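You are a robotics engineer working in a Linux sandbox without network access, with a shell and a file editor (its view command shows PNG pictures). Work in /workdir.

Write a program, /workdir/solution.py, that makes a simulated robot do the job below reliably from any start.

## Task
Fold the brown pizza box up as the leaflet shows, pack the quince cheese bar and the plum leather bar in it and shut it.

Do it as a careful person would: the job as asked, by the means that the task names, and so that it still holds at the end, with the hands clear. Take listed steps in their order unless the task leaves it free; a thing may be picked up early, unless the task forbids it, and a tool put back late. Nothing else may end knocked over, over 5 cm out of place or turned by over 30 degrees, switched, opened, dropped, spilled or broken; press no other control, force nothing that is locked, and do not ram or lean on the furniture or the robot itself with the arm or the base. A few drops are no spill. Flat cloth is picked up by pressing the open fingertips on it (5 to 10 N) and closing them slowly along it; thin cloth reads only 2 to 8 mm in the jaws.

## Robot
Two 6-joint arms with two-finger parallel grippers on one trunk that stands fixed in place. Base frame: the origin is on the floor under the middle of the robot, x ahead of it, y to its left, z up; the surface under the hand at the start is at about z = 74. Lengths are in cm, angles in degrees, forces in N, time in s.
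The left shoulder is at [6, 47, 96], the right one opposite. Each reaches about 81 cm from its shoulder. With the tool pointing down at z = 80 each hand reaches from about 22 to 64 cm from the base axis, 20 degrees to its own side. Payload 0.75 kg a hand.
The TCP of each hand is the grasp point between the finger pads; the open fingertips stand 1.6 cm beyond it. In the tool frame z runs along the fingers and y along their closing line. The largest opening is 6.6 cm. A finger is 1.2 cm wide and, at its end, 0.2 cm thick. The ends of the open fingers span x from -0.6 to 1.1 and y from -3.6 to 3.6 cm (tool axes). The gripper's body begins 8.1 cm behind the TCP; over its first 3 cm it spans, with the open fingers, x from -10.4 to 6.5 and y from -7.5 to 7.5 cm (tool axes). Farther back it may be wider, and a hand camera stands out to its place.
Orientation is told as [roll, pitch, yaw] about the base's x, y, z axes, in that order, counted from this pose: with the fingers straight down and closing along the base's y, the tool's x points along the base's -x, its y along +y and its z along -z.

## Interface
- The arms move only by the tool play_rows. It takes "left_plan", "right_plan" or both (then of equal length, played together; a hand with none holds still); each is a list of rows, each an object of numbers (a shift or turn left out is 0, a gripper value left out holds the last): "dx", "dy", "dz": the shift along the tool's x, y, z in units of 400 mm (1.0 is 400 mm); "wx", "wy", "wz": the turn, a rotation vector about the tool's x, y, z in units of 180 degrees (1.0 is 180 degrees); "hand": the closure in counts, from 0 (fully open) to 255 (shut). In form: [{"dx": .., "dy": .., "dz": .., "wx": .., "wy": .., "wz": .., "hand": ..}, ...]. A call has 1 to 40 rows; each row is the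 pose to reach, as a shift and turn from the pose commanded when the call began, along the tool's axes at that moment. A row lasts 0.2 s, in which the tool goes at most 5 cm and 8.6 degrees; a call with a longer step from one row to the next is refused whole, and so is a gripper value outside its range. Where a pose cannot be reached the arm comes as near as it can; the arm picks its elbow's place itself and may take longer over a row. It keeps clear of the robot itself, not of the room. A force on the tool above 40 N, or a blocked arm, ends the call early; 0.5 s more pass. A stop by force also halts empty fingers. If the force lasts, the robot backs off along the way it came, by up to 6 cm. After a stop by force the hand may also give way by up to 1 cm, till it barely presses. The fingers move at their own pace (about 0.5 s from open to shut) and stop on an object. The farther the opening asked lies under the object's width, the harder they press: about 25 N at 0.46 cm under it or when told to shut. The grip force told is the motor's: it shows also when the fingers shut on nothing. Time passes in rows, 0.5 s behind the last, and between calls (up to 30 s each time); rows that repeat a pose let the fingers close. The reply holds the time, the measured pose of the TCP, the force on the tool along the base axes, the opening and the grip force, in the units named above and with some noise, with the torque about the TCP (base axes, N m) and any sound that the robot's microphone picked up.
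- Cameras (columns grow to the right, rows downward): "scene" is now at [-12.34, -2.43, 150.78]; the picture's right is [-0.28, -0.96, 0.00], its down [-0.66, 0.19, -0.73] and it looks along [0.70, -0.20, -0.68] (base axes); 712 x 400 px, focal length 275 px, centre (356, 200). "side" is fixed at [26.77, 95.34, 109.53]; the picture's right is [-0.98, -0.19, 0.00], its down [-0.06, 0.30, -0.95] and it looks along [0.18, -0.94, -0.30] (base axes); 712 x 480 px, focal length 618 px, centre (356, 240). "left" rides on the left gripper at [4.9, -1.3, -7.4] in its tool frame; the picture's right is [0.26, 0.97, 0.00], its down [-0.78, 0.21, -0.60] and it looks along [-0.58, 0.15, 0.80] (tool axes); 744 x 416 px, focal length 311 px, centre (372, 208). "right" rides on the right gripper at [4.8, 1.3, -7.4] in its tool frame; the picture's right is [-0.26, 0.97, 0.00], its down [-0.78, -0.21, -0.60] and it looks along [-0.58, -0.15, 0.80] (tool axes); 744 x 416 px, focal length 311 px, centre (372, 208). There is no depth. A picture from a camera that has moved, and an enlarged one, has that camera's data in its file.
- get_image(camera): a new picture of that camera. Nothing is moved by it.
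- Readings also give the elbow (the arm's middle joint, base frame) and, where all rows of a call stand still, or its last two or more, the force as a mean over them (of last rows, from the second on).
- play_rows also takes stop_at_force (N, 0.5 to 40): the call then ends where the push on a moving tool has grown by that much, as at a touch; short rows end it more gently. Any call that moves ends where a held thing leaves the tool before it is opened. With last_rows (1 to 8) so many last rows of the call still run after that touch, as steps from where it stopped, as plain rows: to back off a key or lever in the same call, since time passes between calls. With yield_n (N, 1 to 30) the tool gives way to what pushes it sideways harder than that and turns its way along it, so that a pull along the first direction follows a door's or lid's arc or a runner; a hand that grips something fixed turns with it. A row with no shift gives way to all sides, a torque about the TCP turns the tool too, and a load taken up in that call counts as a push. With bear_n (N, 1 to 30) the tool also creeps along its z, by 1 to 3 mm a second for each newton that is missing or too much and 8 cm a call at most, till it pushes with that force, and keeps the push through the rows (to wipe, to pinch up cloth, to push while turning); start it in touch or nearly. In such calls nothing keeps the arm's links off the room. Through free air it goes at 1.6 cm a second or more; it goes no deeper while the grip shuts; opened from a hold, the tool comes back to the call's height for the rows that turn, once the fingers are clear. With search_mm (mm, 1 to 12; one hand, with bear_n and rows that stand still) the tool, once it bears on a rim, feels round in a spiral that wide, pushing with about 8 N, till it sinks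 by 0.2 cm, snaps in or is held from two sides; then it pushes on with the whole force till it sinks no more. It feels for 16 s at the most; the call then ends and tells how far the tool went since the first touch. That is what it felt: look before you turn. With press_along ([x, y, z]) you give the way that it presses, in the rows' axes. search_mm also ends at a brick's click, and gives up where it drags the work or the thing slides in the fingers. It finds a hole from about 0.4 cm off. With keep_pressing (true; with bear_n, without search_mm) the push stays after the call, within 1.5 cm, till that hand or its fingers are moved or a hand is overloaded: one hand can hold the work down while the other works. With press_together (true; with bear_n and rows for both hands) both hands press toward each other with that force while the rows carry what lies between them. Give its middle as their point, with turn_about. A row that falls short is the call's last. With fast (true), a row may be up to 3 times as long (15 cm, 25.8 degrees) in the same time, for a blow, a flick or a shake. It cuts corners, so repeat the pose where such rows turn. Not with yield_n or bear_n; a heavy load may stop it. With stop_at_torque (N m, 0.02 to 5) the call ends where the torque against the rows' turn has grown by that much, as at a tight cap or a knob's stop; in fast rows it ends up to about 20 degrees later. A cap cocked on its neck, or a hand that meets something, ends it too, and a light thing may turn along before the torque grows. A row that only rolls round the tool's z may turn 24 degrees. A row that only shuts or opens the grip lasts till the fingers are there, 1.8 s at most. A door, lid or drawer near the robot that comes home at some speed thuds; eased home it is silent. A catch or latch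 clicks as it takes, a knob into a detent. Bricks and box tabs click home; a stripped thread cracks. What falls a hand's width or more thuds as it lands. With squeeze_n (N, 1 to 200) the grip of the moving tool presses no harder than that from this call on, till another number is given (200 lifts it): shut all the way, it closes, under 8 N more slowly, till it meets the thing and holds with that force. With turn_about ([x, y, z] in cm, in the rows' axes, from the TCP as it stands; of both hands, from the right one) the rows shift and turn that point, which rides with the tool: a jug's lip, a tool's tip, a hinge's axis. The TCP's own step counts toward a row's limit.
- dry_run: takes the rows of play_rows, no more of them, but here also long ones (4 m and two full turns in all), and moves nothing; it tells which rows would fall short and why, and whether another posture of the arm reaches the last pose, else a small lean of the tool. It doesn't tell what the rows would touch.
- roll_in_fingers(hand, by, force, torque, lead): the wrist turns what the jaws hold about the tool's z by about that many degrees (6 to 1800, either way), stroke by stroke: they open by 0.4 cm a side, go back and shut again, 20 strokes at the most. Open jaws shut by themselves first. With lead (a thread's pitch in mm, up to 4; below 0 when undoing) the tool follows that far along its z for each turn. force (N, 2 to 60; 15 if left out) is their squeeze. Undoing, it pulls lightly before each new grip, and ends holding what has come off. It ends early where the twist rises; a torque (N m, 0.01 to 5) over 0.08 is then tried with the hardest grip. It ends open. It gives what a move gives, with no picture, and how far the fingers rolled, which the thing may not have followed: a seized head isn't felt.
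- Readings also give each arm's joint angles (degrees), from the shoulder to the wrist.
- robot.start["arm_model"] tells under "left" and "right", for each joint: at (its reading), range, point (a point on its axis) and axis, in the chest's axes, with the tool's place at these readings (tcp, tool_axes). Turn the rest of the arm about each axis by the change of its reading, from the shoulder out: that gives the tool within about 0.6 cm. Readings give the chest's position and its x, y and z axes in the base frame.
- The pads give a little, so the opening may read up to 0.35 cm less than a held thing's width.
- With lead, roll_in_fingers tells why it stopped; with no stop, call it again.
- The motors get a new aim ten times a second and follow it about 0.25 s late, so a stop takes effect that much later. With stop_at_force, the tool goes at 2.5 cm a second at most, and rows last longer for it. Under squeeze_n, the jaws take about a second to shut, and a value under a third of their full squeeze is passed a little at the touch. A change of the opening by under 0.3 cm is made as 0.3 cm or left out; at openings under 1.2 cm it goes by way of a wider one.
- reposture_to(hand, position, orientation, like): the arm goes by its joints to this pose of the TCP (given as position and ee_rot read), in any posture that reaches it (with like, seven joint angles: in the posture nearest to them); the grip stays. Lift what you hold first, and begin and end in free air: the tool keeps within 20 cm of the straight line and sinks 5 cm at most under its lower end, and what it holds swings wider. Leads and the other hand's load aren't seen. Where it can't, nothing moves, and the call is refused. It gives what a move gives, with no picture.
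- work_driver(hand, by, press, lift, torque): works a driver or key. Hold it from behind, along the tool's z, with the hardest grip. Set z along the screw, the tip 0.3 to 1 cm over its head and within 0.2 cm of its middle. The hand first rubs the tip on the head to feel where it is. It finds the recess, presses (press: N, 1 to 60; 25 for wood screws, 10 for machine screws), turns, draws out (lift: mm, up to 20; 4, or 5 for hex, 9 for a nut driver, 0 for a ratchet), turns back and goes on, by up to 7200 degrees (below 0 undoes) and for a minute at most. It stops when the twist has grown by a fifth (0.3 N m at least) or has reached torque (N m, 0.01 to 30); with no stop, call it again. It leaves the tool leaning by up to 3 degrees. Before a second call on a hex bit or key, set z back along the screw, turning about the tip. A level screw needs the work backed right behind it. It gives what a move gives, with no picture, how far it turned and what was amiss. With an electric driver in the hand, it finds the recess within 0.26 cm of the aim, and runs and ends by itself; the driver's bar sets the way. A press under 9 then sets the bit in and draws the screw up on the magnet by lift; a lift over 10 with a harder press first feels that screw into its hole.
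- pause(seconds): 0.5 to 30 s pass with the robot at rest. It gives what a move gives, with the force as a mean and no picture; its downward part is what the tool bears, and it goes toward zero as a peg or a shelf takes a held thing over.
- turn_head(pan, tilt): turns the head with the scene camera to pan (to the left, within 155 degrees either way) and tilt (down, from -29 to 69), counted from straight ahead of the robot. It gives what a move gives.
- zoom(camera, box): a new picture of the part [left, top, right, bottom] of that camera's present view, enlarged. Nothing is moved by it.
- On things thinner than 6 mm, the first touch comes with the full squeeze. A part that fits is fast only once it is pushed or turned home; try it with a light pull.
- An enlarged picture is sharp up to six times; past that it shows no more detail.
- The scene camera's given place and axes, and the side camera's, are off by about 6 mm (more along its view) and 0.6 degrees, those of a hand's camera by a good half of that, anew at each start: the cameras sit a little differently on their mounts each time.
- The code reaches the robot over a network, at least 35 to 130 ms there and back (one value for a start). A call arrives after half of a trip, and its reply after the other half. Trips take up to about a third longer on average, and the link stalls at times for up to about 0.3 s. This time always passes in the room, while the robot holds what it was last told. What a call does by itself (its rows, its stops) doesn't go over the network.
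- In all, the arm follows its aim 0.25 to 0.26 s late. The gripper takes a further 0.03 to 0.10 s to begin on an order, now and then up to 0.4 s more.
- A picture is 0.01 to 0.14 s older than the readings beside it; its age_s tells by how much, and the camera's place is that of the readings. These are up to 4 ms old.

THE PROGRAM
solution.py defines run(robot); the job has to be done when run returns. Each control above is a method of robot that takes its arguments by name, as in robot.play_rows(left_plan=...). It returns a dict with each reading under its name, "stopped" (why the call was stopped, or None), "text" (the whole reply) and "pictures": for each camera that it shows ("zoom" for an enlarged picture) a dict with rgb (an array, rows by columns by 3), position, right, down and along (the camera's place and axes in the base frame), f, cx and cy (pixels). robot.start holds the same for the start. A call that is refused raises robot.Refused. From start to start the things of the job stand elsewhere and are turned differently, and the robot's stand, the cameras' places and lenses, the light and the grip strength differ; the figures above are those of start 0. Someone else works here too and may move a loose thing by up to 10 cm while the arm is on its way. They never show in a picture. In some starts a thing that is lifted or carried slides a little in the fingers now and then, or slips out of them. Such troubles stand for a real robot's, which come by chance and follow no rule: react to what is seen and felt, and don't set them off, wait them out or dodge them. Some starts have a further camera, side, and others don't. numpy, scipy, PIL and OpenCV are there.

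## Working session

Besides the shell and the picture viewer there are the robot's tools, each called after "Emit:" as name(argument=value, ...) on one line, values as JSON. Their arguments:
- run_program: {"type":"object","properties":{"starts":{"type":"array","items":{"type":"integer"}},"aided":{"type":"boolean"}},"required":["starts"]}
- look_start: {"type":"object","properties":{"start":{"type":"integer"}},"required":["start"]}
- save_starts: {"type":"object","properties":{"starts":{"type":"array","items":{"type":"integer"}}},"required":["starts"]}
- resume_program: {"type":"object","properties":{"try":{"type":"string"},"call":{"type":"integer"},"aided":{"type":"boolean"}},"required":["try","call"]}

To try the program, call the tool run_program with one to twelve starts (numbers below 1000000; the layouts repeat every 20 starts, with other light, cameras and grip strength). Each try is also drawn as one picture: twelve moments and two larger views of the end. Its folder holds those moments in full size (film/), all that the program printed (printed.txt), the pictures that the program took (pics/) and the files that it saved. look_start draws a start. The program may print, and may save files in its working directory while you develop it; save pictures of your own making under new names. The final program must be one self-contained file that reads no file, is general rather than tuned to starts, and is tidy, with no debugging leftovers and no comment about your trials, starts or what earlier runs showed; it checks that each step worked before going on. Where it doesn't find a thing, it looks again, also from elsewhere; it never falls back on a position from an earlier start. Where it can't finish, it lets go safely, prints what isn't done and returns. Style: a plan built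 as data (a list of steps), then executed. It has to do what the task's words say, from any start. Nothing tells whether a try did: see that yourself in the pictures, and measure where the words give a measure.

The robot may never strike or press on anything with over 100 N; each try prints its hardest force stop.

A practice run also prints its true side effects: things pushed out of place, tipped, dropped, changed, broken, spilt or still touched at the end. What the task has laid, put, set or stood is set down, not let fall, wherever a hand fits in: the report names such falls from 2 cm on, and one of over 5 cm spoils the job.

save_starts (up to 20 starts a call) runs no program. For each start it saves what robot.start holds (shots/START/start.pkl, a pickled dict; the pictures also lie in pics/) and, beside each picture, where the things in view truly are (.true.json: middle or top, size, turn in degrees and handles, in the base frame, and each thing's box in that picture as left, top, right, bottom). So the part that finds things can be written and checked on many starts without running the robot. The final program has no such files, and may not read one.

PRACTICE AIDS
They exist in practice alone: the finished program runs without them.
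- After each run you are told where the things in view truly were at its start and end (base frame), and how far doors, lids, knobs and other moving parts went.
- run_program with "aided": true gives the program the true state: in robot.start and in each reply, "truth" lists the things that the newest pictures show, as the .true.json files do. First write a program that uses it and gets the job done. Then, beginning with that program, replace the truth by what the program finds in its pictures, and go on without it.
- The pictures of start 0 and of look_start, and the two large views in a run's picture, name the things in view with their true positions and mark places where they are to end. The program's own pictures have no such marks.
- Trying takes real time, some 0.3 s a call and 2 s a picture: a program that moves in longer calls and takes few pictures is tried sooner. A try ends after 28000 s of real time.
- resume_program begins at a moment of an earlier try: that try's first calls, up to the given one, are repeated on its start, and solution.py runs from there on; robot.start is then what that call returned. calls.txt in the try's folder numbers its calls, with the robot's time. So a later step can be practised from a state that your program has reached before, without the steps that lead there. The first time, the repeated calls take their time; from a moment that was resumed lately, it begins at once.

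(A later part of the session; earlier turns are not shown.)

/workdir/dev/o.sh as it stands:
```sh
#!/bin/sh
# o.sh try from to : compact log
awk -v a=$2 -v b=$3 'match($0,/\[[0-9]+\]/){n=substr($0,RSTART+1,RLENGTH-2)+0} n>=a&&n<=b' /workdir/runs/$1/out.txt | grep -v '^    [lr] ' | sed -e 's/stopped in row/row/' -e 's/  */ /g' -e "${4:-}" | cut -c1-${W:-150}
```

Emit:
run_program(starts=[0,3,5,7,10,12,15,18], aided=true)

```text
start 0: the program ran to its end; ended at 1152 s after 587 calls; force stops 0; side effects: none; picture: runs/070_start0/film.png
truly, at the start (base frame, cm): brown pizza box middle [42.2, 10.4, 74.1], turned -10.0 degrees; quince cheese bar middle [37.3, -24.0, 74.8], turned -64.0 degrees; brown pizza box inside top [42.2, 10.5, 74.3], turned -10.0 degrees; plum leather bar middle [63.2, -18.3, 74.8], turned -99.0 degrees; brown pizza box left front ear middle [29.3, 1.3, 74.1], turned to -0.0 degrees (shut 90.0, open 0.0); brown pizza box left side middle [31.3, 12.3, 74.1], turned to -0.0 degrees (shut 90.0, open 0.0); brown pizza box inner wall middle [39.0, -7.4, 74.1], turned to -0.0 degrees (shut 90.0, open 0.0); brown pizza box front wall middle [40.1, -1.0, 74.1], turned to -0.0 degrees (shut 90.0, open 0.0); brown pizza box wall top middle [39.5, -4.2, 74.1], turned to -0.0 degrees (shut 90.0, open 0.0); brown pizza box left back ear middle [33.3, 23.4, 74.1], turned to 0.0 degrees (shut 90.0, open 0.0); brown pizza box back wall middle [44.2, 21.8, 74.1], turned to -0.0 degrees (shut 90.0, open 0.0); brown pizza box right front ear middle [51.0, -2.7, 74.1], turned to -0.0 degrees (shut 90.0, open 0.0); brown pizza box right side middle [53.1, 8.4, 74.1], turned to -0.0 degrees (shut 90.0, open 0.0); brown pizza box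 left lid wing middle [36.5, 34.8, 74.1], turned to 0.0 degrees (shut 90.0, open 0.0); brown pizza box right back ear middle [55.0, 19.5, 74.1], turned to 0.0 degrees (shut 90.0, open 0.0)
truly, at the end (base frame, cm): brown pizza box middle [34.9, -13.4, 74.1], turned 4.0 degrees; quince cheese bar middle [38.2, -12.8, 75.1], turned 1.0 degrees; brown pizza box inside top [34.8, -13.2, 74.3], turned 4.0 degrees; plum leather bar middle [32.2, -12.5, 75.1], turned 180.0 degrees; brown pizza box wall top middle [35.5, -21.7, 80.0], turned to 82.0 degrees (shut 90.0, open 0.0); brown pizza box left front ear middle [30.3, -22.1, 77.1], turned to 89.6 degrees (shut 90.0, open 0.0); brown pizza box lid flap middle [35.4, -20.9, 78.0], turned to 89.1 degrees (shut 90.0, open 0.0); brown pizza box front wall middle [35.5, -22.1, 77.1], turned to 89.6 degrees (shut 90.0, open 0.0); brown pizza box inner wall middle [35.4, -21.4, 77.2], turned to 97.2 degrees (shut 90.0, open 0.0); brown pizza box right front ear middle [40.7, -21.3, 77.1], turned to 89.6 degrees (shut 90.0, open 0.0); brown pizza box lid middle [34.8, -12.7, 80.2], turned to 90.5 degrees (shut 90.0, open 0.0); brown pizza box left lid wing middle [27.2, -13.6, 78.0], turned to 91.7 degrees (shut 90.0, open 0.0); brown pizza box left side middle [26.7, -14.0, 77.1], turned to 89.7 degrees (shut 90.0, open 0.0); brown pizza box right lid wing middle [42.4, -12.6, 78.0], turned to 93.6 degrees (shut 90.0, open 0.0); brown pizza box right side middle [43.0, -12.8, 77.1], turned to 89.9 degrees (shut 90.0, open 0.0); brown pizza box left back ear middle [29.1, -5.4, 77.1], turned to 89.5 degrees (shut 90.0, open 0.0)
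truly, parts that move: brown pizza box left front ear turns from 90 (shut) to 0 (open) degrees: -0 at the start, -32.8 to 172 on the way, 89.6 at the end; brown pizza box left side turns from 90 (shut) to 0 (open) degrees: -0 at the start, -0.1 to 150.9 on the way, 89.7 at the end; brown pizza box inner wall turns from 90 (shut) to 0 (open) degrees: -0 at the start, -0.2 to 109.3 on the way, 97.2 at the end; brown pizza box front wall turns from 90 (shut) to 0 (open) degrees: -0 at the start, -9.7 to 90.4 on the way, 89.6 at the end; brown pizza box wall top turns from 90 (shut) to 0 (open) degrees: -0 at the start, -0.3 to 96.4 on the way, 82 at the end; brown pizza box left back ear turns from 90 (shut) to 0 (open) degrees: 0 at the start, -33.1 to 172 on the way, 89.5 at the end; brown pizza box back wall turns from 90 (shut) to 0 (open) degrees: -0 at the start, -3.3 to 90.5 on the way, 87.7 at the end; brown pizza box right front ear turns from 90 (shut) to 0 (open) degrees: -0 at the start, -38.9 to 172 on the way, 89.6 at the end
[587] The box is folded, packed and shut.

start 3: the program ran to its end; ended at 826 s after 432 calls; force stops 2, the hardest at 44 N; side effects: sweets box is still touched; sweets box back is still touched; picture: runs/070_start3/film.png
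truly, at the start (base frame, cm): brown pizza box middle [32.0, 10.5, 74.1], turned -17.0 degrees; quince cheese bar middle [27.5, -15.1, 74.8], turned -73.0 degrees; brown pizza box inside top [32.0, 10.7, 74.3], turned -17.0 degrees; plum leather bar middle [37.1, -25.4, 74.8], turned -176.0 degrees; brown pizza box back wall middle [35.4, 21.6, 74.1], turned to -0.0 degrees (shut 90.0, open 0.0); brown pizza box right side middle [42.6, 7.3, 74.1], turned to -0.0 degrees (shut 90.0, open 0.0); brown pizza box left side middle [21.4, 13.7, 74.1], turned to -0.0 degrees (shut 90.0, open 0.0); brown pizza box right back ear middle [45.8, 18.0, 74.1], turned to 0.0 degrees (shut 90.0, open 0.0); brown pizza box left back ear middle [24.7, 24.5, 74.1], turned to 0.0 degrees (shut 90.0, open 0.0); brown pizza box front wall middle [28.6, -0.6, 74.1], turned to -0.0 degrees (shut 90.0, open 0.0); brown pizza box right front ear middle [39.2, -3.5, 74.1], turned to -0.0 degrees (shut 90.0, open 0.0); brown pizza box inner wall middle [26.7, -6.7, 74.1], turned to -0.0 degrees (shut 90.0, open 0.0); brown pizza box wall top middle [27.6, -3.7, 74.1], turned to -0.0 degrees (shut 90.0, open 0.0); brown pizza box left front ear middle [18.1, 3.0, 74.1], turned to -0.0 degrees (shut 90.0, open 0.0); brown pizza box lid middle [38.6, 32.1, 74.1], turned to 0.0 degrees (shut 90.0, open 0.0); pizza box leaflet middle [61.9, 8.3, 87.3], turned -87.0 degrees
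truly, at the end (base frame, cm): brown pizza box middle [26.0, -26.6, 80.6], turned 81.0 degrees; quince cheese bar middle [60.9, -24.9, 74.8], turned 140.0 degrees; brown pizza box inside top [25.9, -26.6, 80.8], turned 81.0 degrees; plum leather bar middle [48.2, -34.7, 74.8], turned 178.0 degrees; brown pizza box left side middle [25.3, -36.2, 83.4], turned to 58.4 degrees (shut 90.0, open 0.0); brown pizza box left front ear middle [35.8, -38.0, 79.8], turned to -0.5 degrees (shut 90.0, open 0.0); brown pizza box left back ear middle [14.8, -34.3, 87.0], turned to -0.1 degrees (shut 90.0, open 0.0); brown pizza box front wall middle [36.8, -28.5, 76.9], turned to 1.0 degrees (shut 90.0, open 0.0); brown pizza box back wall middle [15.2, -24.7, 84.2], turned to -1.4 degrees (shut 90.0, open 0.0); brown pizza box wall top middle [39.9, -29.1, 76.0], turned to 1.6 degrees (shut 90.0, open 0.0); brown pizza box right side middle [28.3, -17.7, 82.7], turned to 72.1 degrees (shut 90.0, open 0.0); brown pizza box inner wall middle [42.9, -29.6, 75.2], turned to 1.6 degrees (shut 90.0, open 0.0); brown pizza box right front ear middle [38.8, -19.4, 79.1], turned to -2.8 degrees (shut 90.0, open 0.0); brown pizza box right back ear middle [17.8, -15.5, 86.1], turned to -8.6 degrees (shut 90.0, open 0.0); brown pizza box left lid wing middle [2.8, -32.7, 87.7], turned to -0.7 degrees (shut 90.0, open 0.0); brown pizza box lid middle [4.7, -22.9, 87.2], turned to -1.6 degrees (shut 90.0, open 0.0)
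truly, parts that move: brown pizza box back wall turns from 90 (shut) to 0 (open) degrees: -0 at the start, -6.5 to 6.8 on the way, -1.4 at the end; brown pizza box right side turns from 90 (shut) to 0 (open) degrees: -0 at the start, -0 to 147.9 on the way, 72.1 at the end; brown pizza box left side turns from 90 (shut) to 0 (open) degrees: -0 at the start, -0 to 134.1 on the way, 58.4 at the end; brown pizza box right back ear turns from 90 (shut) to 0 (open) degrees: 0 at the start, -23.8 to 0 on the way, -8.6 at the end; brown pizza box left back ear turns from 90 (shut) to 0 (open) degrees: 0 at the start, -0.1 to 5.2 on the way, -0.1 at the end; brown pizza box front wall turns from 90 (shut) to 0 (open) degrees: -0 at the start, -2.8 to 1 on the way, 1 at the end; brown pizza box right front ear turns from 90 (shut) to 0 (open) degrees: -0 at the start, -23.7 to 0.7 on the way, -2.8 at the end; brown pizza box inner wall turns from 90 (shut) to 0 (open) degrees: -0 at the start, -0.3 to 2.2 on the way, 1.6 at the end
[417] Could not fold the near side up at this go: the box does not look as it should
[422] Could not fold the near side up at this go: the box does not look as it should
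[427] Could not fold the near side up at this go: the box does not look as it should
[432] Could not fold the near side up at this go: the box does not look as it should
[432] Not done: fold the near side up; turn the back ears in; lift the end of the inner wall; turn the front ears in; roll the front wal

start 5: the program ran to its end; ended at 1207 s after 615 calls; force stops 3, the hardest at 46 N; side effects: none; picture: runs/070_start5/film.png
truly, at the start (base frame, cm): brown pizza box middle [44.6, 8.8, 74.1], turned -21.0 degrees; quince cheese bar middle [42.1, -19.7, 74.8], turned 64.0 degrees; brown pizza box inside top [44.7, 8.9, 74.3], turned -21.0 degrees; plum leather bar middle [56.0, -16.8, 74.8], turned 120.0 degrees; brown pizza box left side middle [34.3, 12.8, 74.1], turned to -0.0 degrees (shut 90.0, open 0.0); brown pizza box inner wall middle [38.1, -8.0, 74.1], turned to -0.0 degrees (shut 90.0, open 0.0); brown pizza box left back ear middle [38.4, 23.3, 74.1], turned to 0.0 degrees (shut 90.0, open 0.0); brown pizza box left front ear middle [30.2, 2.3, 74.1], turned to -0.0 degrees (shut 90.0, open 0.0); brown pizza box wall top middle [39.2, -5.0, 74.1], turned to -0.0 degrees (shut 90.0, open 0.0); brown pizza box right front ear middle [50.8, -5.7, 74.1], turned to -0.0 degrees (shut 90.0, open 0.0); brown pizza box back wall middle [48.8, 19.6, 74.1], turned to -0.0 degrees (shut 90.0, open 0.0); brown pizza box front wall middle [40.4, -2.0, 74.1], turned to -0.0 degrees (shut 90.0, open 0.0); brown pizza box left lid wing middle [43.7, 33.8, 74.1], turned to 0.0 degrees (shut 90.0, open 0.0); brown pizza box right side middle [54.9, 4.8, 74.1], turned to -0.0 degrees (shut 90.0, open 0.0); brown pizza box lid middle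 [52.9, 29.9, 74.1], turned to 0.0 degrees (shut 90.0, open 0.0); brown pizza box right back ear middle [59.0, 15.3, 74.1], turned to 0.0 degrees (shut 90.0, open 0.0)
truly, at the end (base frame, cm): brown pizza box middle [35.1, -12.2, 74.1], turned 5.0 degrees; quince cheese bar middle [38.0, -12.4, 75.1], turned -174.0 degrees; brown pizza box inside top [35.1, -12.0, 74.3], turned 5.0 degrees; plum leather bar middle [63.8, -11.0, 74.8], turned -180.0 degrees; brown pizza box wall top middle [35.9, -20.5, 80.0], turned to 82.2 degrees (shut 90.0, open 0.0); brown pizza box left front ear middle [30.7, -21.0, 77.1], turned to 89.6 degrees (shut 90.0, open 0.0); brown pizza box lid flap middle [32.2, 18.7, 78.9], turned to 73.7 degrees (shut 90.0, open 0.0); brown pizza box front wall middle [36.0, -20.8, 77.1], turned to 89.6 degrees (shut 90.0, open 0.0); brown pizza box inner wall middle [35.9, -20.1, 77.2], turned to 97.0 degrees (shut 90.0, open 0.0); brown pizza box right front ear middle [41.2, -20.0, 77.1], turned to 89.6 degrees (shut 90.0, open 0.0); brown pizza box left side middle [27.0, -12.9, 77.1], turned to 89.9 degrees (shut 90.0, open 0.0); brown pizza box right lid wing middle [40.4, 11.1, 77.9], turned to 97.7 degrees (shut 90.0, open 0.0); brown pizza box left lid wing middle [25.8, 9.7, 77.9], turned to 100.5 degrees (shut 90.0, open 0.0); brown pizza box lid middle [33.0, 10.3, 75.6], turned to 1.2 degrees (shut 90.0, open 0.0); brown pizza box right side middle [43.3, -11.4, 77.1], turned to 88.9 degrees (shut 90.0, open 0.0); brown pizza box left back ear middle [29.2, -4.5, 77.1], turned to 91.5 degrees (shut 90.0, open 0.0)
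truly, parts that move: brown pizza box left side turns from 90 (shut) to 0 (open) degrees: -0 at the start, -0 to 151.9 on the way, 89.9 at the end; brown pizza box inner wall turns from 90 (shut) to 0 (open) degrees: -0 at the start, -0.3 to 107.4 on the way, 97 at the end; brown pizza box left back ear turns from 90 (shut) to 0 (open) degrees: 0 at the start, -42.6 to 172 on the way, 91.5 at the end; brown pizza box left front ear turns from 90 (shut) to 0 (open) degrees: -0 at the start, -42.3 to 172 on the way, 89.6 at the end; brown pizza box wall top turns from 90 (shut) to 0 (open) degrees: -0 at the start, -0.3 to 96.9 on the way, 82.2 at the end; brown pizza box right front ear turns from 90 (shut) to 0 (open) degrees: -0 at the start, -32.4 to 172 on the way, 89.6 at the end; brown pizza box back wall turns from 90 (shut) to 0 (open) degrees: -0 at the start, -6.6 to 9.5 on the way, 5.3 at the end; brown pizza box front wall turns from 90 (shut) to 0 (open) degrees: -0 at the start, -1.8 to 90.4 on the way, 89.6 at the end
[512] Could not fold the near wing at this go: stopped in row 1 (left hand): the force on the tool passed its limit at 40 N (the reading
[593] Could not pack the plum leather bar at this go: the plum leather bar is not between the fingers
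[607] Could not pack the plum leather bar at this go: there is no free place for the plum leather bar
[609] Could not pack the plum leather bar at this go: there is no free place for the plum leather bar
[611] Could not pack the plum leather bar at this go: there is no free place for the plum leather bar
[613] Could not pack the plum leather bar at this go: there is no free place for the plum leather bar
[615] Not done: pack the plum leather bar; shut the lid

start 7: the program ran to its end; ended at 1211 s after 668 calls; force stops 0; side effects: none; picture: runs/070_start7/film.png
truly, at the start (base frame, cm): brown pizza box middle [40.4, -0.6, 74.1], turned -13.0 degrees; quince cheese bar middle [22.9, -22.2, 74.8], turned 150.0 degrees; brown pizza box inside top [40.5, -0.4, 74.3], turned -13.0 degrees; plum leather bar middle [46.5, -25.1, 74.8], turned -68.0 degrees; brown pizza box inner wall middle [36.5, -18.2, 74.1], turned to -0.0 degrees (shut 90.0, open 0.0); brown pizza box left side middle [29.6, 1.8, 74.1], turned to -0.0 degrees (shut 90.0, open 0.0); brown pizza box left back ear middle [32.1, 12.8, 74.1], turned to 0.0 degrees (shut 90.0, open 0.0); brown pizza box wall top middle [37.2, -15.0, 74.1], turned to -0.0 degrees (shut 90.0, open 0.0); brown pizza box back wall middle [43.0, 10.7, 74.1], turned to -0.0 degrees (shut 90.0, open 0.0); brown pizza box front wall middle [37.9, -11.9, 74.1], turned to -0.0 degrees (shut 90.0, open 0.0); brown pizza box right front ear middle [48.7, -14.0, 74.1], turned to -0.0 degrees (shut 90.0, open 0.0); brown pizza box left front ear middle [27.2, -9.1, 74.1], turned to -0.0 degrees (shut 90.0, open 0.0); brown pizza box right side middle [51.2, -3.0, 74.1], turned to -0.0 degrees (shut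 90.0, open 0.0); brown pizza box left lid wing middle [35.8, 24.0, 74.1], turned to 0.0 degrees (shut 90.0, open 0.0); brown pizza box right back ear middle [53.7, 7.9, 74.1], turned to 0.0 degrees (shut 90.0, open 0.0); brown pizza box lid middle [45.4, 21.5, 74.1], turned to 0.0 degrees (shut 90.0, open 0.0)
truly, at the end (base frame, cm): brown pizza box middle [37.0, -8.4, 74.1], turned 17.0 degrees; quince cheese bar middle [30.9, -43.8, 74.8], turned -90.0 degrees; brown pizza box inside top [36.9, -8.3, 74.3], turned 17.0 degrees; plum leather bar middle [50.5, -32.5, 74.8], turned -91.0 degrees; brown pizza box lid flap middle [27.2, 22.7, 79.2], turned to 6.2 degrees (shut 90.0, open 0.0); brown pizza box left front ear middle [34.4, -18.0, 77.1], turned to 89.6 degrees (shut 90.0, open 0.0); brown pizza box wall top middle [39.5, -16.4, 80.0], turned to 76.0 degrees (shut 90.0, open 0.0); brown pizza box front wall middle [39.6, -16.7, 77.1], turned to 89.7 degrees (shut 90.0, open 0.0); brown pizza box inner wall middle [39.3, -16.0, 77.2], turned to 103.1 degrees (shut 90.0, open 0.0); brown pizza box right lid wing middle [39.7, 16.1, 77.4], turned to 9.7 degrees (shut 90.0, open 0.0); brown pizza box lid middle [30.3, 12.9, 76.9], turned to -0.9 degrees (shut 90.0, open 0.0); brown pizza box left side middle [29.1, -10.9, 77.1], turned to 88.7 degrees (shut 90.0, open 0.0); brown pizza box left lid wing middle [23.0, 10.5, 79.2], turned to 90.9 degrees (shut 90.0, open 0.0); brown pizza box right front ear middle [44.5, -14.8, 77.1], turned to 89.6 degrees (shut 90.0, open 0.0); brown pizza box right side middle [44.8, -6.0, 77.1], turned to 88.7 degrees (shut 90.0, open 0.0); brown pizza box left back ear middle [29.5, -2.1, 77.1], turned to 91.7 degrees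 (shut 90.0, open 0.0)
truly, parts that move: brown pizza box inner wall turns from 90 (shut) to 0 (open) degrees: -0 at the start, -0.2 to 110.8 on the way, 103.1 at the end; brown pizza box left side turns from 90 (shut) to 0 (open) degrees: -0 at the start, -0 to 150.4 on the way, 88.7 at the end; brown pizza box left back ear turns from 90 (shut) to 0 (open) degrees: 0 at the start, -29.5 to 172 on the way, 91.7 at the end; brown pizza box wall top turns from 90 (shut) to 0 (open) degrees: -0 at the start, -0.3 to 87.2 on the way, 76 at the end; brown pizza box back wall turns from 90 (shut) to 0 (open) degrees: -0 at the start, -2.5 to 13.8 on the way, 11.9 at the end; brown pizza box front wall turns from 90 (shut) to 0 (open) degrees: -0 at the start, -2.3 to 90.4 on the way, 89.7 at the end; brown pizza box right front ear turns from 90 (shut) to 0 (open) degrees: -0 at the start, -31.9 to 172 on the way, 89.6 at the end; brown pizza box left front ear turns from 90 (shut) to 0 (open) degrees: -0 at the start, -29.4 to 172 on the way, 89.6 at the end
[668] Not done: fold the far wing; fold the flap; pack the quince cheese bar; pack the plum leather bar; shut the lid

start 10: the program ran to its end; ended at 799 s after 442 calls; force stops 3, the hardest at 40 N; side effects: none; picture: runs/070_start10/film.png
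truly, at the start (base frame, cm): brown pizza box middle [31.9, 11.3, 74.1], turned -7.0 degrees; quince cheese bar middle [26.0, -18.7, 74.8], turned 66.0 degrees; brown pizza box inside top [31.9, 11.5, 74.3], turned -7.0 degrees; plum leather bar middle [56.8, -10.6, 74.8], turned 22.0 degrees; brown pizza box back wall middle [33.4, 22.8, 74.1], turned to -0.0 degrees (shut 90.0, open 0.0); brown pizza box right back ear middle [44.3, 21.1, 74.1], turned to 0.0 degrees (shut 90.0, open 0.0); brown pizza box lid middle [34.8, 33.8, 74.1], turned to 0.0 degrees (shut 90.0, open 0.0); brown pizza box right side middle [42.8, 9.9, 74.1], turned to -0.0 degrees (shut 90.0, open 0.0); brown pizza box left back ear middle [22.4, 23.9, 74.1], turned to 0.0 degrees (shut 90.0, open 0.0); brown pizza box right lid wing middle [44.7, 32.8, 74.1], turned to 0.0 degrees (shut 90.0, open 0.0); brown pizza box left side middle [20.9, 12.7, 74.1], turned to -0.0 degrees (shut 90.0, open 0.0); brown pizza box left lid wing middle [24.9, 35.4, 74.1], turned to 0.0 degrees (shut 90.0, open 0.0); brown pizza box front wall middle [30.4, -0.2, 74.1], turned to -0.0 degrees (shut 90.0, open 0.0); brown pizza box right front ear middle [41.4, -1.3, 74.1], turned to -0.0 degrees (shut 90.0, open 0.0); brown pizza box lid flap middle [36.1, 44.2, 74.1], turned to 0.0 degrees (shut 90.0, open 0.0); brown pizza box wall top middle [30.0, -3.4, 74.1], turned to -0.0 degrees (shut 90.0, open 0.0)
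truly, at the end (base frame, cm): brown pizza box middle [36.9, 8.2, 74.2], turned 1.0 degrees; quince cheese bar middle [31.8, -43.9, 74.8], turned 89.0 degrees; brown pizza box inside top [36.9, 8.3, 74.3], turned 1.0 degrees; plum leather bar middle [56.8, -10.6, 74.8], turned 22.0 degrees; brown pizza box lid flap middle [36.1, 41.4, 74.2], turned to 0.4 degrees (shut 90.0, open 0.0); brown pizza box left lid wing middle [26.4, 30.9, 74.2], turned to 0.2 degrees (shut 90.0, open 0.0); brown pizza box lid middle [36.4, 30.8, 74.1], turned to 0.0 degrees (shut 90.0, open 0.0); brown pizza box right lid wing middle [46.3, 31.4, 74.2], turned to 0.5 degrees (shut 90.0, open 0.0); brown pizza box left back ear middle [31.3, 16.2, 77.2], turned to 92.4 degrees (shut 90.0, open 0.0); brown pizza box back wall middle [36.6, 19.7, 74.1], turned to -0.0 degrees (shut 90.0, open 0.0); brown pizza box right back ear middle [42.3, 16.5, 77.4], turned to 92.4 degrees (shut 90.0, open 0.0); brown pizza box left side middle [28.6, 8.0, 77.1], turned to 86.3 degrees (shut 90.0, open 0.0); brown pizza box inner wall middle [37.2, -3.7, 82.1], turned to 17.3 degrees (shut 90.0, open 0.0); brown pizza box wall top middle [37.2, -4.3, 78.9], turned to 34.6 degrees (shut 90.0, open 0.0); brown pizza box right side middle [45.4, 8.4, 77.0], turned to 83.1 degrees (shut 90.0, open 0.0); brown pizza box front wall middle [37.2, -2.4, 76.4], turned to 49.9 degrees (shut 90.0, open 0.0)
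truly, parts that move: brown pizza box back wall turns from 90 (shut) to 0 (open) degrees: -0 at the start, -1.3 to 0.6 on the way, -0 at the end; brown pizza box right back ear turns from 90 (shut) to 0 (open) degrees: 0 at the start, -24.2 to 172 on the way, 92.4 at the end; brown pizza box lid turns from 90 (shut) to 0 (open) degrees: 0 at the start, -0.2 to 1 on the way, 0 at the end; brown pizza box right side turns from 90 (shut) to 0 (open) degrees: -0 at the start, -0 to 148.1 on the way, 83.1 at the end; brown pizza box left back ear turns from 90 (shut) to 0 (open) degrees: 0 at the start, -30.7 to 172 on the way, 92.4 at the end; brown pizza box right lid wing turns from 90 (shut) to 0 (open) degrees: 0 at the start, 0 to 0.5 on the way, 0.5 at the end; brown pizza box left side turns from 90 (shut) to 0 (open) degrees: -0 at the start, -0 to 150.9 on the way, 86.3 at the end; brown pizza box left lid wing turns from 90 (shut) to 0 (open) degrees: 0 at the start, 0 to 0.2 on the way, 0.2 at the end
[252] Could not fold the near side up at this go: stopped in row 33 (right hand): the force on the tool passed its limit at 40 N (the re
[437] Could not roll the front wall over the ears and lock its tabs at this go: stopped in row 15 (right hand): the force on the tool pa
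[442] Not done: roll the front wall over the ears and lock its tabs; fold the back wall up; fold the near wing; fold the far wing; fold

start 12: the program ran to its end; ended at 1449 s after 691 calls; force stops 2, the hardest at 56 N; side effects: none; picture: runs/070_start12/film.png
truly, at the start (base frame, cm): brown pizza box middle [36.0, 9.9, 74.1], turned -25.0 degrees; quince cheese bar middle [43.2, -14.2, 74.8], turned 40.0 degrees; brown pizza box inside top [36.0, 10.1, 74.3], turned -25.0 degrees; plum leather bar middle [56.2, -13.2, 74.8], turned 14.0 degrees; brown pizza box back wall middle [40.9, 20.4, 74.1], turned to -0.0 degrees (shut 90.0, open 0.0); brown pizza box left back ear middle [30.8, 24.8, 74.1], turned to 0.0 degrees (shut 90.0, open 0.0); brown pizza box left side middle [26.0, 14.7, 74.1], turned to -0.0 degrees (shut 90.0, open 0.0); brown pizza box lid middle [45.6, 30.4, 74.1], turned to 0.0 degrees (shut 90.0, open 0.0); brown pizza box left lid wing middle [36.8, 35.0, 74.1], turned to 0.0 degrees (shut 90.0, open 0.0); brown pizza box right back ear middle [50.8, 15.4, 74.1], turned to 0.0 degrees (shut 90.0, open 0.0); brown pizza box right side middle [46.0, 5.2, 74.1], turned to -0.0 degrees (shut 90.0, open 0.0); brown pizza box right lid wing middle [54.8, 26.4, 74.1], turned to 0.0 degrees (shut 90.0, open 0.0); brown pizza box right front ear middle [41.1, -5.0, 74.1], turned to -0.0 degrees (shut 90.0, open 0.0); brown pizza box inner wall middle [28.3, -6.4, 74.1], turned to -0.0 degrees (shut 90.0, open 0.0); brown pizza box wall top middle [29.6, -3.5, 74.1], turned to -0.0 degrees (shut 90.0, open 0.0); brown pizza box front wall middle [31.0, -0.5, 74.1], turned to -0.0 degrees (shut 90.0, open 0.0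)
truly, at the end (base frame, cm): brown pizza box middle [36.2, -12.1, 74.1], turned 6.0 degrees; quince cheese bar middle [39.3, -11.7, 75.1], turned -171.0 degrees; brown pizza box inside top [36.2, -12.0, 74.3], turned 6.0 degrees; plum leather bar middle [33.4, -12.2, 75.1], turned 6.0 degrees; brown pizza box wall top middle [37.0, -20.4, 80.0], turned to 75.3 degrees (shut 90.0, open 0.0); brown pizza box left front ear middle [31.7, -20.9, 77.1], turned to 89.7 degrees (shut 90.0, open 0.0); brown pizza box lid flap middle [33.1, 18.3, 79.7], turned to 81.1 degrees (shut 90.0, open 0.0); brown pizza box front wall middle [37.0, -20.8, 77.1], turned to 89.7 degrees (shut 90.0, open 0.0); brown pizza box inner wall middle [37.0, -20.1, 77.3], turned to 103.8 degrees (shut 90.0, open 0.0); brown pizza box right front ear middle [42.3, -19.9, 77.1], turned to 89.6 degrees (shut 90.0, open 0.0); brown pizza box left side middle [28.0, -12.9, 77.1], turned to 88.5 degrees (shut 90.0, open 0.0); brown pizza box left lid wing middle [26.6, 9.6, 78.4], turned to 99.3 degrees (shut 90.0, open 0.0); brown pizza box right lid wing middle [41.4, 11.0, 78.5], turned to 94.6 degrees (shut 90.0, open 0.0); brown pizza box lid middle [33.9, 10.2, 76.2], turned to -1.2 degrees (shut 90.0, open 0.0); brown pizza box right side middle [44.3, -11.3, 77.1], turned to 88.7 degrees (shut 90.0, open 0.0); brown pizza box left back ear middle [30.1, -4.4, 77.1], turned to 91.4 degrees (shut 90.0, open 0.0)
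truly, parts that move: brown pizza box back wall turns from 90 (shut) to 0 (open) degrees: -0 at the start, -2.4 to 12.7 on the way, 9.1 at the end; brown pizza box left back ear turns from 90 (shut) to 0 (open) degrees: 0 at the start, -31.9 to 172 on the way, 91.4 at the end; brown pizza box left side turns from 90 (shut) to 0 (open) degrees: -0 at the start, -0 to 150.4 on the way, 88.5 at the end; brown pizza box lid turns from 90 (shut) to 0 (open) degrees: 0 at the start, -2 to 9.9 on the way, -1.2 at the end; brown pizza box left lid wing turns from 90 (shut) to 0 (open) degrees: 0 at the start, 0 to 172 on the way, 99.3 at the end; brown pizza box right back ear turns from 90 (shut) to 0 (open) degrees: 0 at the start, -26.6 to 172 on the way, 91.1 at the end; brown pizza box right side turns from 90 (shut) to 0 (open) degrees: -0 at the start, -0 to 149.1 on the way, 88.7 at the end; brown pizza box right lid wing turns from 90 (shut) to 0 (open) degrees: 0 at the start, 0 to 172 on the way, 94.6 at the end
[585] Could not fold the flap at this go: stopped in row 5 (left hand): the force on the tool passed its limit at 56 N (the readings are
[614] Could not fold the flap at this go: stopped in row 5 (left hand): the force on the tool passed its limit at 47 N (the readings are
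[671] Could not pack the plum leather bar at this go: the box does not look as it should
[676] Could not pack the plum leather bar at this go: the box does not look as it should
[681] Could not pack the plum leather bar at this go: the box does not look as it should
[686] Could not pack the plum leather bar at this go: the box does not look as it should
[691] Could not pack the plum leather bar at this go: the box does not look as it should
[691] Not done: pack the plum leather bar; shut the lid

start 15: the program ran to its end; ended at 742 s after 338 calls; force stops 1, the hardest at 56 N; side effects: sweets box left dust is still touched; picture: runs/070_start15/film.png
truly, at the start (base frame, cm): brown pizza box middle [36.3, 11.7, 74.1], turned 7.0 degrees; quince cheese bar middle [29.8, -12.3, 74.8], turned -104.0 degrees; brown pizza box inside top [36.3, 11.9, 74.3], turned 7.0 degrees; plum leather bar middle [49.9, -21.0, 74.8], turned 31.0 degrees; brown pizza box left side middle [25.3, 10.3, 74.1], turned to -0.0 degrees (shut 90.0, open 0.0); brown pizza box front wall middle [37.8, 0.3, 74.1], turned to -0.0 degrees (shut 90.0, open 0.0); brown pizza box left front ear middle [26.8, -0.8, 74.1], turned to -0.0 degrees (shut 90.0, open 0.0); brown pizza box back wall middle [34.8, 23.2, 74.1], turned to -0.0 degrees (shut 90.0, open 0.0); brown pizza box right side middle [47.3, 13.2, 74.1], turned to -0.0 degrees (shut 90.0, open 0.0); brown pizza box wall top middle [38.2, -3.0, 74.1], turned to -0.0 degrees (shut 90.0, open 0.0); brown pizza box left back ear middle [23.9, 21.5, 74.1], turned to 0.0 degrees (shut 90.0, open 0.0); brown pizza box right front ear middle [48.7, 2.0, 74.1], turned to -0.0 degrees (shut 90.0, open 0.0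); brown pizza box inner wall middle [38.6, -6.1, 74.1], turned to -0.0 degrees (shut 90.0, open 0.0); brown pizza box right back ear middle [45.8, 24.3, 74.1], turned to 0.0 degrees (shut 90.0, open 0.0); pizza box leaflet middle [62.9, 16.6, 87.3], turned -75.0 degrees; brown pizza box lid middle [33.4, 34.2, 74.1], turned to 0.0 degrees (shut 90.0, open 0.0)
truly, at the end (base frame, cm): brown pizza box middle [37.8, -11.9, 77.3], turned 26.0 degrees; quince cheese bar middle [48.0, -35.2, 74.8], turned -1.0 degrees; brown pizza box inside top [37.8, -11.7, 77.4], turned 26.0 degrees; plum leather bar middle [55.8, -21.8, 74.8], turned 0.0 degrees; brown pizza box left front ear middle [35.8, -25.3, 83.2], turned to -23.0 degrees (shut 90.0, open 0.0); brown pizza box lid flap middle [24.2, 18.2, 80.4], turned to 0.6 degrees (shut 90.0, open 0.0); brown pizza box left side middle [31.9, -14.9, 83.0], turned to 89.0 degrees (shut 90.0, open 0.0); brown pizza box inner wall middle [45.7, -28.1, 77.1], turned to 0.0 degrees (shut 90.0, open 0.0); brown pizza box wall top middle [44.3, -25.2, 77.1], turned to 0.2 degrees (shut 90.0, open 0.0); brown pizza box front wall middle [42.9, -22.3, 77.1], turned to 0.8 degrees (shut 90.0, open 0.0); brown pizza box right lid wing middle [36.6, 13.0, 75.4], turned to 1.4 degrees (shut 90.0, open 0.0); brown pizza box lid middle [28.4, 8.5, 78.9], turned to 4.8 degrees (shut 90.0, open 0.0); brown pizza box left back ear middle [26.1, -5.5, 83.5], turned to -23.4 degrees (shut 90.0, open 0.0); brown pizza box right front ear middle [51.1, -17.9, 76.5], turned to -7.0 degrees (shut 90.0, open 0.0); brown pizza box left lid wing middle [19.9, 4.7, 82.6], turned to 0.8 degrees (shut 90.0, open 0.0); brown pizza box right side middle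 [45.9, -8.0, 76.9], turned to 82.3 degrees (shut 90.0, open 0.0)
truly, parts that move: brown pizza box left side turns from 90 (shut) to 0 (open) degrees: -0 at the start, -0 to 152.4 on the way, 89 at the end; brown pizza box front wall turns from 90 (shut) to 0 (open) degrees: -0 at the start, -0.8 to 0.8 on the way, 0.8 at the end; brown pizza box left front ear turns from 90 (shut) to 0 (open) degrees: -0 at the start, -39.8 to 1.4 on the way, -23 at the end; brown pizza box back wall turns from 90 (shut) to 0 (open) degrees: -0 at the start, -4.9 to 1.8 on the way, 1.8 at the end; brown pizza box right side turns from 90 (shut) to 0 (open) degrees: -0 at the start, -0 to 148.5 on the way, 82.3 at the end; brown pizza box wall top turns from 90 (shut) to 0 (open) degrees: -0 at the start, -0.2 to 0.8 on the way, 0.2 at the end; brown pizza box left back ear turns from 90 (shut) to 0 (open) degrees: 0 at the start, -40.1 to 0.3 on the way, -23.4 at the end; brown pizza box right front ear turns from 90 (shut) to 0 (open) degrees: -0 at the start, -25.5 to -0 on the way, -7 at the end
[303] Could not fold the near side up at this go: the box does not look as it should
[308] Could not fold the near side up at this go: the box does not look as it should
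[313] Could not fold the near side up at this go: the box does not look as it should
[318] Could not fold the near side up at this go: the box does not look as it should
[323] Could not fold the near side up at this go: the box does not look as it should
[328] Could not fold the near side up at this go: the box does not look as it should
[333] Could not fold the near side up at this go: the box does not look as it should
[338] Could not fold the near side up at this go: the box does not look as it should
[338] Not done: fold the near side up; turn the back ears in; lift the end of the inner wall; turn the front ears in; roll the front wal

start 18: the program ran to its end; ended at 1233 s after 611 calls; force stops 2, the hardest at 40 N; side effects: none; picture: runs/070_start18/film.png
truly, at the start (base frame, cm): brown pizza box middle [33.3, 12.9, 74.1], turned 30.0 degrees; quince cheese bar middle [22.6, -12.4, 74.8], turned 47.0 degrees; brown pizza box inside top [33.2, 13.1, 74.3], turned 30.0 degrees; plum leather bar middle [38.1, -17.1, 74.8], turned -174.0 degrees; brown pizza box left front ear middle [29.2, -2.3, 74.1], turned to -0.0 degrees (shut 90.0, open 0.0); brown pizza box back wall middle [27.6, 23.0, 74.1], turned to -0.0 degrees (shut 90.0, open 0.0); brown pizza box left side middle [23.7, 7.4, 74.1], turned to -0.0 degrees (shut 90.0, open 0.0); brown pizza box right side middle [42.9, 18.4, 74.1], turned to -0.0 degrees (shut 90.0, open 0.0); brown pizza box inner wall middle [42.2, -2.8, 74.1], turned to -0.0 degrees (shut 90.0, open 0.0); brown pizza box front wall middle [39.0, 2.8, 74.1], turned to -0.0 degrees (shut 90.0, open 0.0); brown pizza box wall top middle [40.6, 0.0, 74.1], turned to -0.0 degrees (shut 90.0,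 open 0.0); brown pizza box left back ear middle [18.1, 17.2, 74.1], turned to 0.0 degrees (shut 90.0, open 0.0); brown pizza box right back ear middle [37.3, 28.2, 74.1], turned to 0.0 degrees (shut 90.0, open 0.0); brown pizza box right front ear middle [48.5, 8.6, 74.1], turned to -0.0 degrees (shut 90.0, open 0.0); brown pizza box lid middle [22.1, 32.6, 74.1], turned to 0.0 degrees (shut 90.0, open 0.0); brown pizza box left lid wing middle [13.3, 28.0, 74.1], turned to 0.0 degrees (shut 90.0, open 0.0)
truly, at the end (base frame, cm): brown pizza box middle [34.8, -13.0, 74.1], turned 5.0 degrees; quince cheese bar middle [37.8, -12.4, 75.1], turned 4.0 degrees; brown pizza box inside top [34.8, -12.8, 74.3], turned 5.0 degrees; plum leather bar middle [31.9, -12.8, 75.1], turned 5.0 degrees; brown pizza box wall top middle [35.5, -21.3, 80.0], turned to 81.5 degrees (shut 90.0, open 0.0); brown pizza box left front ear middle [30.2, -21.7, 77.1], turned to 89.6 degrees (shut 90.0, open 0.0); brown pizza box front wall middle [35.5, -21.7, 77.1], turned to 89.6 degrees (shut 90.0, open 0.0); brown pizza box lid flap middle [32.3, 17.9, 79.9], turned to 70.2 degrees (shut 90.0, open 0.0); brown pizza box inner wall middle [35.4, -20.9, 77.2], turned to 97.7 degrees (shut 90.0, open 0.0); brown pizza box right front ear middle [40.7, -20.9, 77.1], turned to 89.6 degrees (shut 90.0, open 0.0); brown pizza box left side middle [26.6, -13.7, 77.1], turned to 88.8 degrees (shut 90.0, open 0.0); brown pizza box right side middle [43.0, -12.3, 77.1], turned to 88.8 degrees (shut 90.0, open 0.0); brown pizza box left lid wing middle [25.5, 8.8, 78.6], turned to 95.1 degrees (shut 90.0, open 0.0); brown pizza box right lid wing middle [40.6, 10.0, 78.6], turned to 92.6 degrees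 (shut 90.0, open 0.0); brown pizza box lid middle [33.0, 9.4, 76.3], turned to -1.4 degrees (shut 90.0, open 0.0); pizza box leaflet middle [62.8, 24.6, 87.3], turned -80.0 degrees
truly, parts that move: brown pizza box left front ear turns from 90 (shut) to 0 (open) degrees: -0 at the start, -29.9 to 172 on the way, 89.6 at the end; brown pizza box back wall turns from 90 (shut) to 0 (open) degrees: -0 at the start, -3.1 to 13.2 on the way, 9.9 at the end; brown pizza box left side turns from 90 (shut) to 0 (open) degrees: -0 at the start, -0 to 150.2 on the way, 88.8 at the end; brown pizza box right side turns from 90 (shut) to 0 (open) degrees: -0 at the start, -0 to 150.3 on the way, 88.8 at the end; brown pizza box inner wall turns from 90 (shut) to 0 (open) degrees: -0 at the start, -0.1 to 103.6 on the way, 97.7 at the end; brown pizza box front wall turns from 90 (shut) to 0 (open) degrees: -0 at the start, -3.5 to 90.4 on the way, 89.6 at the end; brown pizza box wall top turns from 90 (shut) to 0 (open) degrees: -0 at the start, -0.3 to 96.3 on the way, 81.5 at the end; brown pizza box left back ear turns from 90 (shut) to 0 (open) degrees: 0 at the start, -30 to 172 on the way, 90.9 at the end
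[246] Could not fold the near side up at this go: stopped in row 35 (right hand): the force on the tool passed its limit at 40 N (the re
[591] Could not pack the plum leather bar at this go: the box does not look as it should
[596] Could not pack the plum leather bar at this go: the box does not look as it should
[601] Could not pack the plum leather bar at this go: the box does not look as it should
[606] Could not pack the plum leather bar at this go: the box does not look as it should
[611] Could not pack the plum leather bar at this go: the box does not look as it should
[611] Not done: pack the plum leather bar; shut the lid
```

View /workdir/runs/070_start0/film.png

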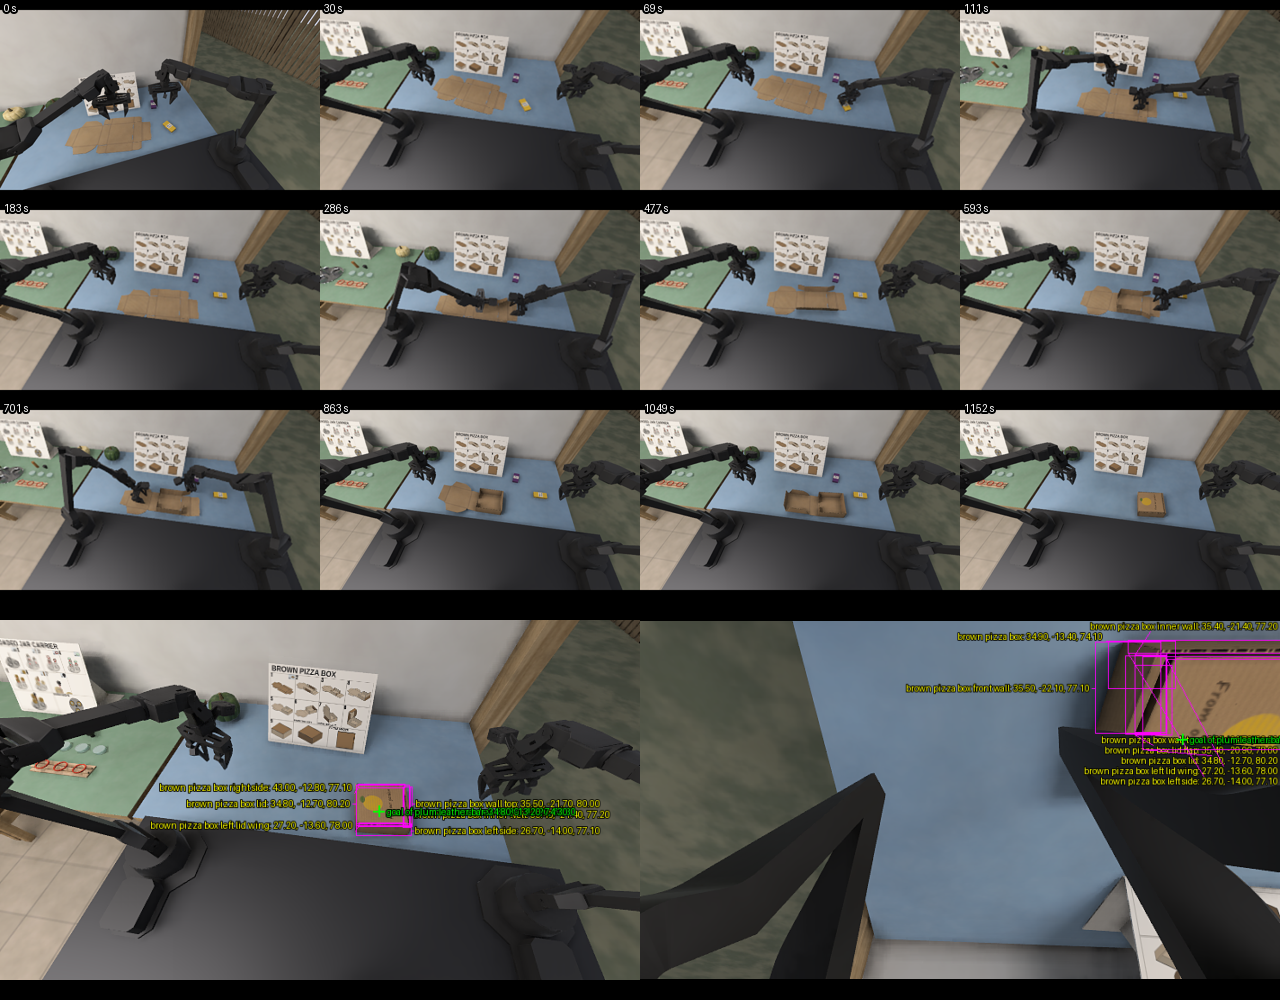

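```bash
cd /workdir; echo 3; W=190 sh dev/o.sh 070_start3 255 400 | cut -c1-190 | tail -32; echo 15; W=190 sh dev/o.sh 070_start15 255 300 | tail -16
```

```text
3
 [286] crushed 3 a158 r:e 1.1,-2.0,-1.7 F -16,-12,6 o0.0 | FBE=-9 FFE=-10 FaS=72 NS=17 @49.1,-2.2 18 t0
 [286] crushed 0 a158 r:e 1.1,-2.0,-1.7 F -16,-12,6 o0.0 | FBE=-9 FFE=-10 FaS=72 NS=17 @49.1,-2.2 18 t0
 [286] crushed 0 a158 r:e 1.1,-2.0,-1.7 F -16,-12,6 o0.0 | FBE=-9 FFE=-10 FaS=72 NS=17 @49.1,-2.2 18 t0
 [291] look 49.1,-1.2,17.1 err 0.0,0.1,0.0 mis 0.000 FFE=5(-10) NS=34 NFE=1 NBE=2
 [292] look 49.1,-1.2,17.1 err 0.0,0.1,0.0 mis 0.000 FaS=69(72) FFE=5(-10) NS=34 NFE=1 NBE=2
== [292] fold the near side up t=524 | FBE=-9 FFE=-10 FaS=72 NS=35 @49.3,-1.4 17 t0
 [299] dragged l:e -0.3,-2.4,1.6 F 8,-6,-9 o6.6 r:e -0.3,-0.3,-0.1 F 12,3,0 o6.6 | FBE=-9 FaS=72 NS=36 @41.2,-3.0 2 t0
 [303] look 41.0,-3.0,2.3 err 0.1,0.1,0.1 mis 0.001 
 [304] look 41.0,-3.0,2.3 err 0.0,0.1,0.1 mis 0.001 
 [311] dragged l:e -0.6,-2.2,1.3 F 9,-7,-8 o6.6 r:e -0.4,-0.2,-0.0 F 11,5,0 o6.58 | FBE=-9 FaS=72 NS=36 @39.5,-3.1 3 t0
 [315] look 39.2,-3.0,3.7 err 0.1,0.1,0.0 mis 0.001 
 [322] dragged l:e -0.7,-1.9,1.2 F 9,-7,-8 o6.6 r:e -0.3,0.0,-0.0 F -7,-8,10 o6.6 | FBE=-9 FaS=72 NS=36 @38.8,-2.7 4 t0
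 [326] look 38.6,-2.5,4.7 err 0.1,0.1,0.0 mis 0.001 
 [334] bite r:e 0.2,-0.2,-0.1 F -0,-2,15 o5.31 | FBE=-9 FaS=72 NS=46 @38.7,-2.8 4 t0
 [335] fold r:e -0.1,-0.5,-0.4 F -14,-5,30 o3.68 | FBE=-9 FaS=72 NS=104 @38.6,-2.9 4 t0
 [338] look 39.6,-3.2,0.3 err 0.1,0.1,0.1 mis 0.001 NS=52
== [338] fold the near side up t=606 | FBE=-9 FaS=72 NS=52 @39.8,-3.3 0 t0
 [345] dragged l:e -0.6,-2.1,1.2 F 8,-7,-8 o6.6 r:e -0.1,0.0,-0.0 F -8,-6,11 o6.6 | FBE=-9 FaS=72 NS=52 @39.5,-2.9 2 t0
 [349] look 39.3,-2.8,2.6 err 0.0,0.1,0.1 mis 0.001 
 [356] dragged l:e -0.8,-2.1,1.2 F 8,-6,-8 o6.6 r:e 0.1,-0.6,-0.1 F -11,-1,13 o6.58 | FBE=-9 FaS=72 NS=52 @39.2,-3.3 4 t0
 [360] look 39.1,-3.3,5.0 err 0.0,0.1,-0.0 mis 0.001 
 [369] bite r:e -0.1,-0.2,-0.0 F 1,1,14 o5.41 | FBE=-9 FaS=72 NS=56 @39.2,-3.5 5 t0
 [371] fold r:e -0.3,-0.2,-0.1 F 5,9,14 o1.66 | FBE=-9 FaS=72 NS=134 @39.2,-3.6 5 t0
 [374] look 39.7,-3.2,5.7 err 0.1,0.1,0.1 mis 0.001 NS=70
== [374] fold the near side up t=669 | FBE=-9 FaS=72 NS=71 @39.9,-3.3 5 t0
 [385] crushed 3 a159 r:e 1.1,-1.8,-1.8 F -15,-11,7 o0.0 | FBE=-9 FaS=72 NS=21 @48.5,0.0 26 t0
 [385] crushed 0 a159 r:e 1.1,-1.8,-1.8 F -15,-11,7 o0.0 | FBE=-9 FaS=72 NS=21 @48.5,0.0 26 t0
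 [385] crushed 0 a159 r:e 1.1,-1.8,-1.8 F -15,-11,7 o0.0 | FBE=-9 FaS=72 NS=21 @48.5,0.0 26 t0
 [390] look 48.8,0.7,24.2 err 0.0,0.1,0.1 mis 0.000 FaS=77(72) NS=42 NFE=1 NBE=1
 [391] look 48.8,0.7,24.2 err 0.0,0.1,0.1 mis 0.000 FaS=69(72) FBE=-15(-9) NS=42 NFE=1 NBE=1
== [391] fold the near side up t=701 | FBE=-9 FaS=72 NS=42 @49.0,0.6 24 t0
 [398] dragged l:e -0.4,-2.2,1.4 F 8,-6,-8 o6.6 r:e -0.3,-0.2,-0.0 F 12,4,-1 o6.6 | FBE=-9 FaS=72 NS=42 @40.5,-2.7 6 t0
15
 [255] bite r:e -0.0,-0.4,0.0 F -4,-3,17 o5.59 | FBE=-11 FFE=-10 FaS=83 NS=38 @38.7,-3.1 6 t0
 [256] fold r:e 0.1,-0.4,-0.3 F -10,-0,26 o3.48 | FBE=-11 FFE=-10 FaS=83 NS=106 @38.7,-3.1 6 t0
 [259] look 39.2,-3.7,2.8 err 0.0,0.1,0.0 mis 0.001 NS=54
== [259] fold the near side up t=471 | FBE=-11 FFE=-10 FaS=83 NS=54 @39.3,-3.7 2 t0
 [264] dragged l:e -0.3,0.1,0.0 F 10,-3,-1 o6.48 r:e -0.1,-0.0,0.0 F -8,-8,9 o6.6 | FBE=-11 FFE=-10 FaS=83 NS=54 @38.4,-3.0 7 t0
 [268] look 38.3,-3.0,7.2 err 0.0,0.1,0.1 mis 0.000 
 [276] bite r:e 0.2,-0.0,0.0 F -3,-1,14 o5.4 | FBE=-11 FFE=-10 FaS=83 NS=57 @38.2,-3.1 7 t0
 [277] fold r:e -0.1,-0.1,0.1 F 4,9,12 o2.23 | FBE=-11 FFE=-10 FaS=83 NS=118 @38.2,-3.1 7 t0
 [281] look 38.8,-3.0,8.0 err 0.0,0.1,0.1 mis 0.000 NS=66
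== [281] fold the near side up t=516 | FBE=-11 FFE=-10 FaS=83 NS=65 @38.8,-3.0 7 t0
 [294] crushed 9 a152 r:e 0.6,-0.8,-0.6 F -15,-4,27 o0.0 | FBE=-11 FFE=-10 FaS=83 NBE=-40 NFE=-40 NS=152 @38.8,-2.9 8 t0
 [294] crushed 0 a152 r:e 0.6,-0.8,-0.6 F -15,-4,27 o0.0 | FBE=-11 FFE=-10 FaS=83 NBE=-40 NFE=-40 NS=152 @38.8,-2.9 8 t0
 [294] crushed 0 a152 r:e 0.6,-0.8,-0.6 F -15,-4,27 o0.0 | FBE=-11 FFE=-10 FaS=83 NBE=-40 NFE=-40 NS=152 @38.8,-2.9 8 t0
 [299] look 38.0,-11.8,25.7 err 0.2,0.2,0.5 mis 0.083 L=0(5) FaS=73(82) FFE=-4(-7) FBE=-7(-11) NS=90 NFE=0(-23) NBE=0(-24)
 [300] look 40.4,-10.9,31.6 err 2.6,1.1,6.4 mis 0.043 L=0(5) FaS=93(82) FFE=-2(-7) NS=77(89) NFE=-9(-23) NBE=1(-24)
```

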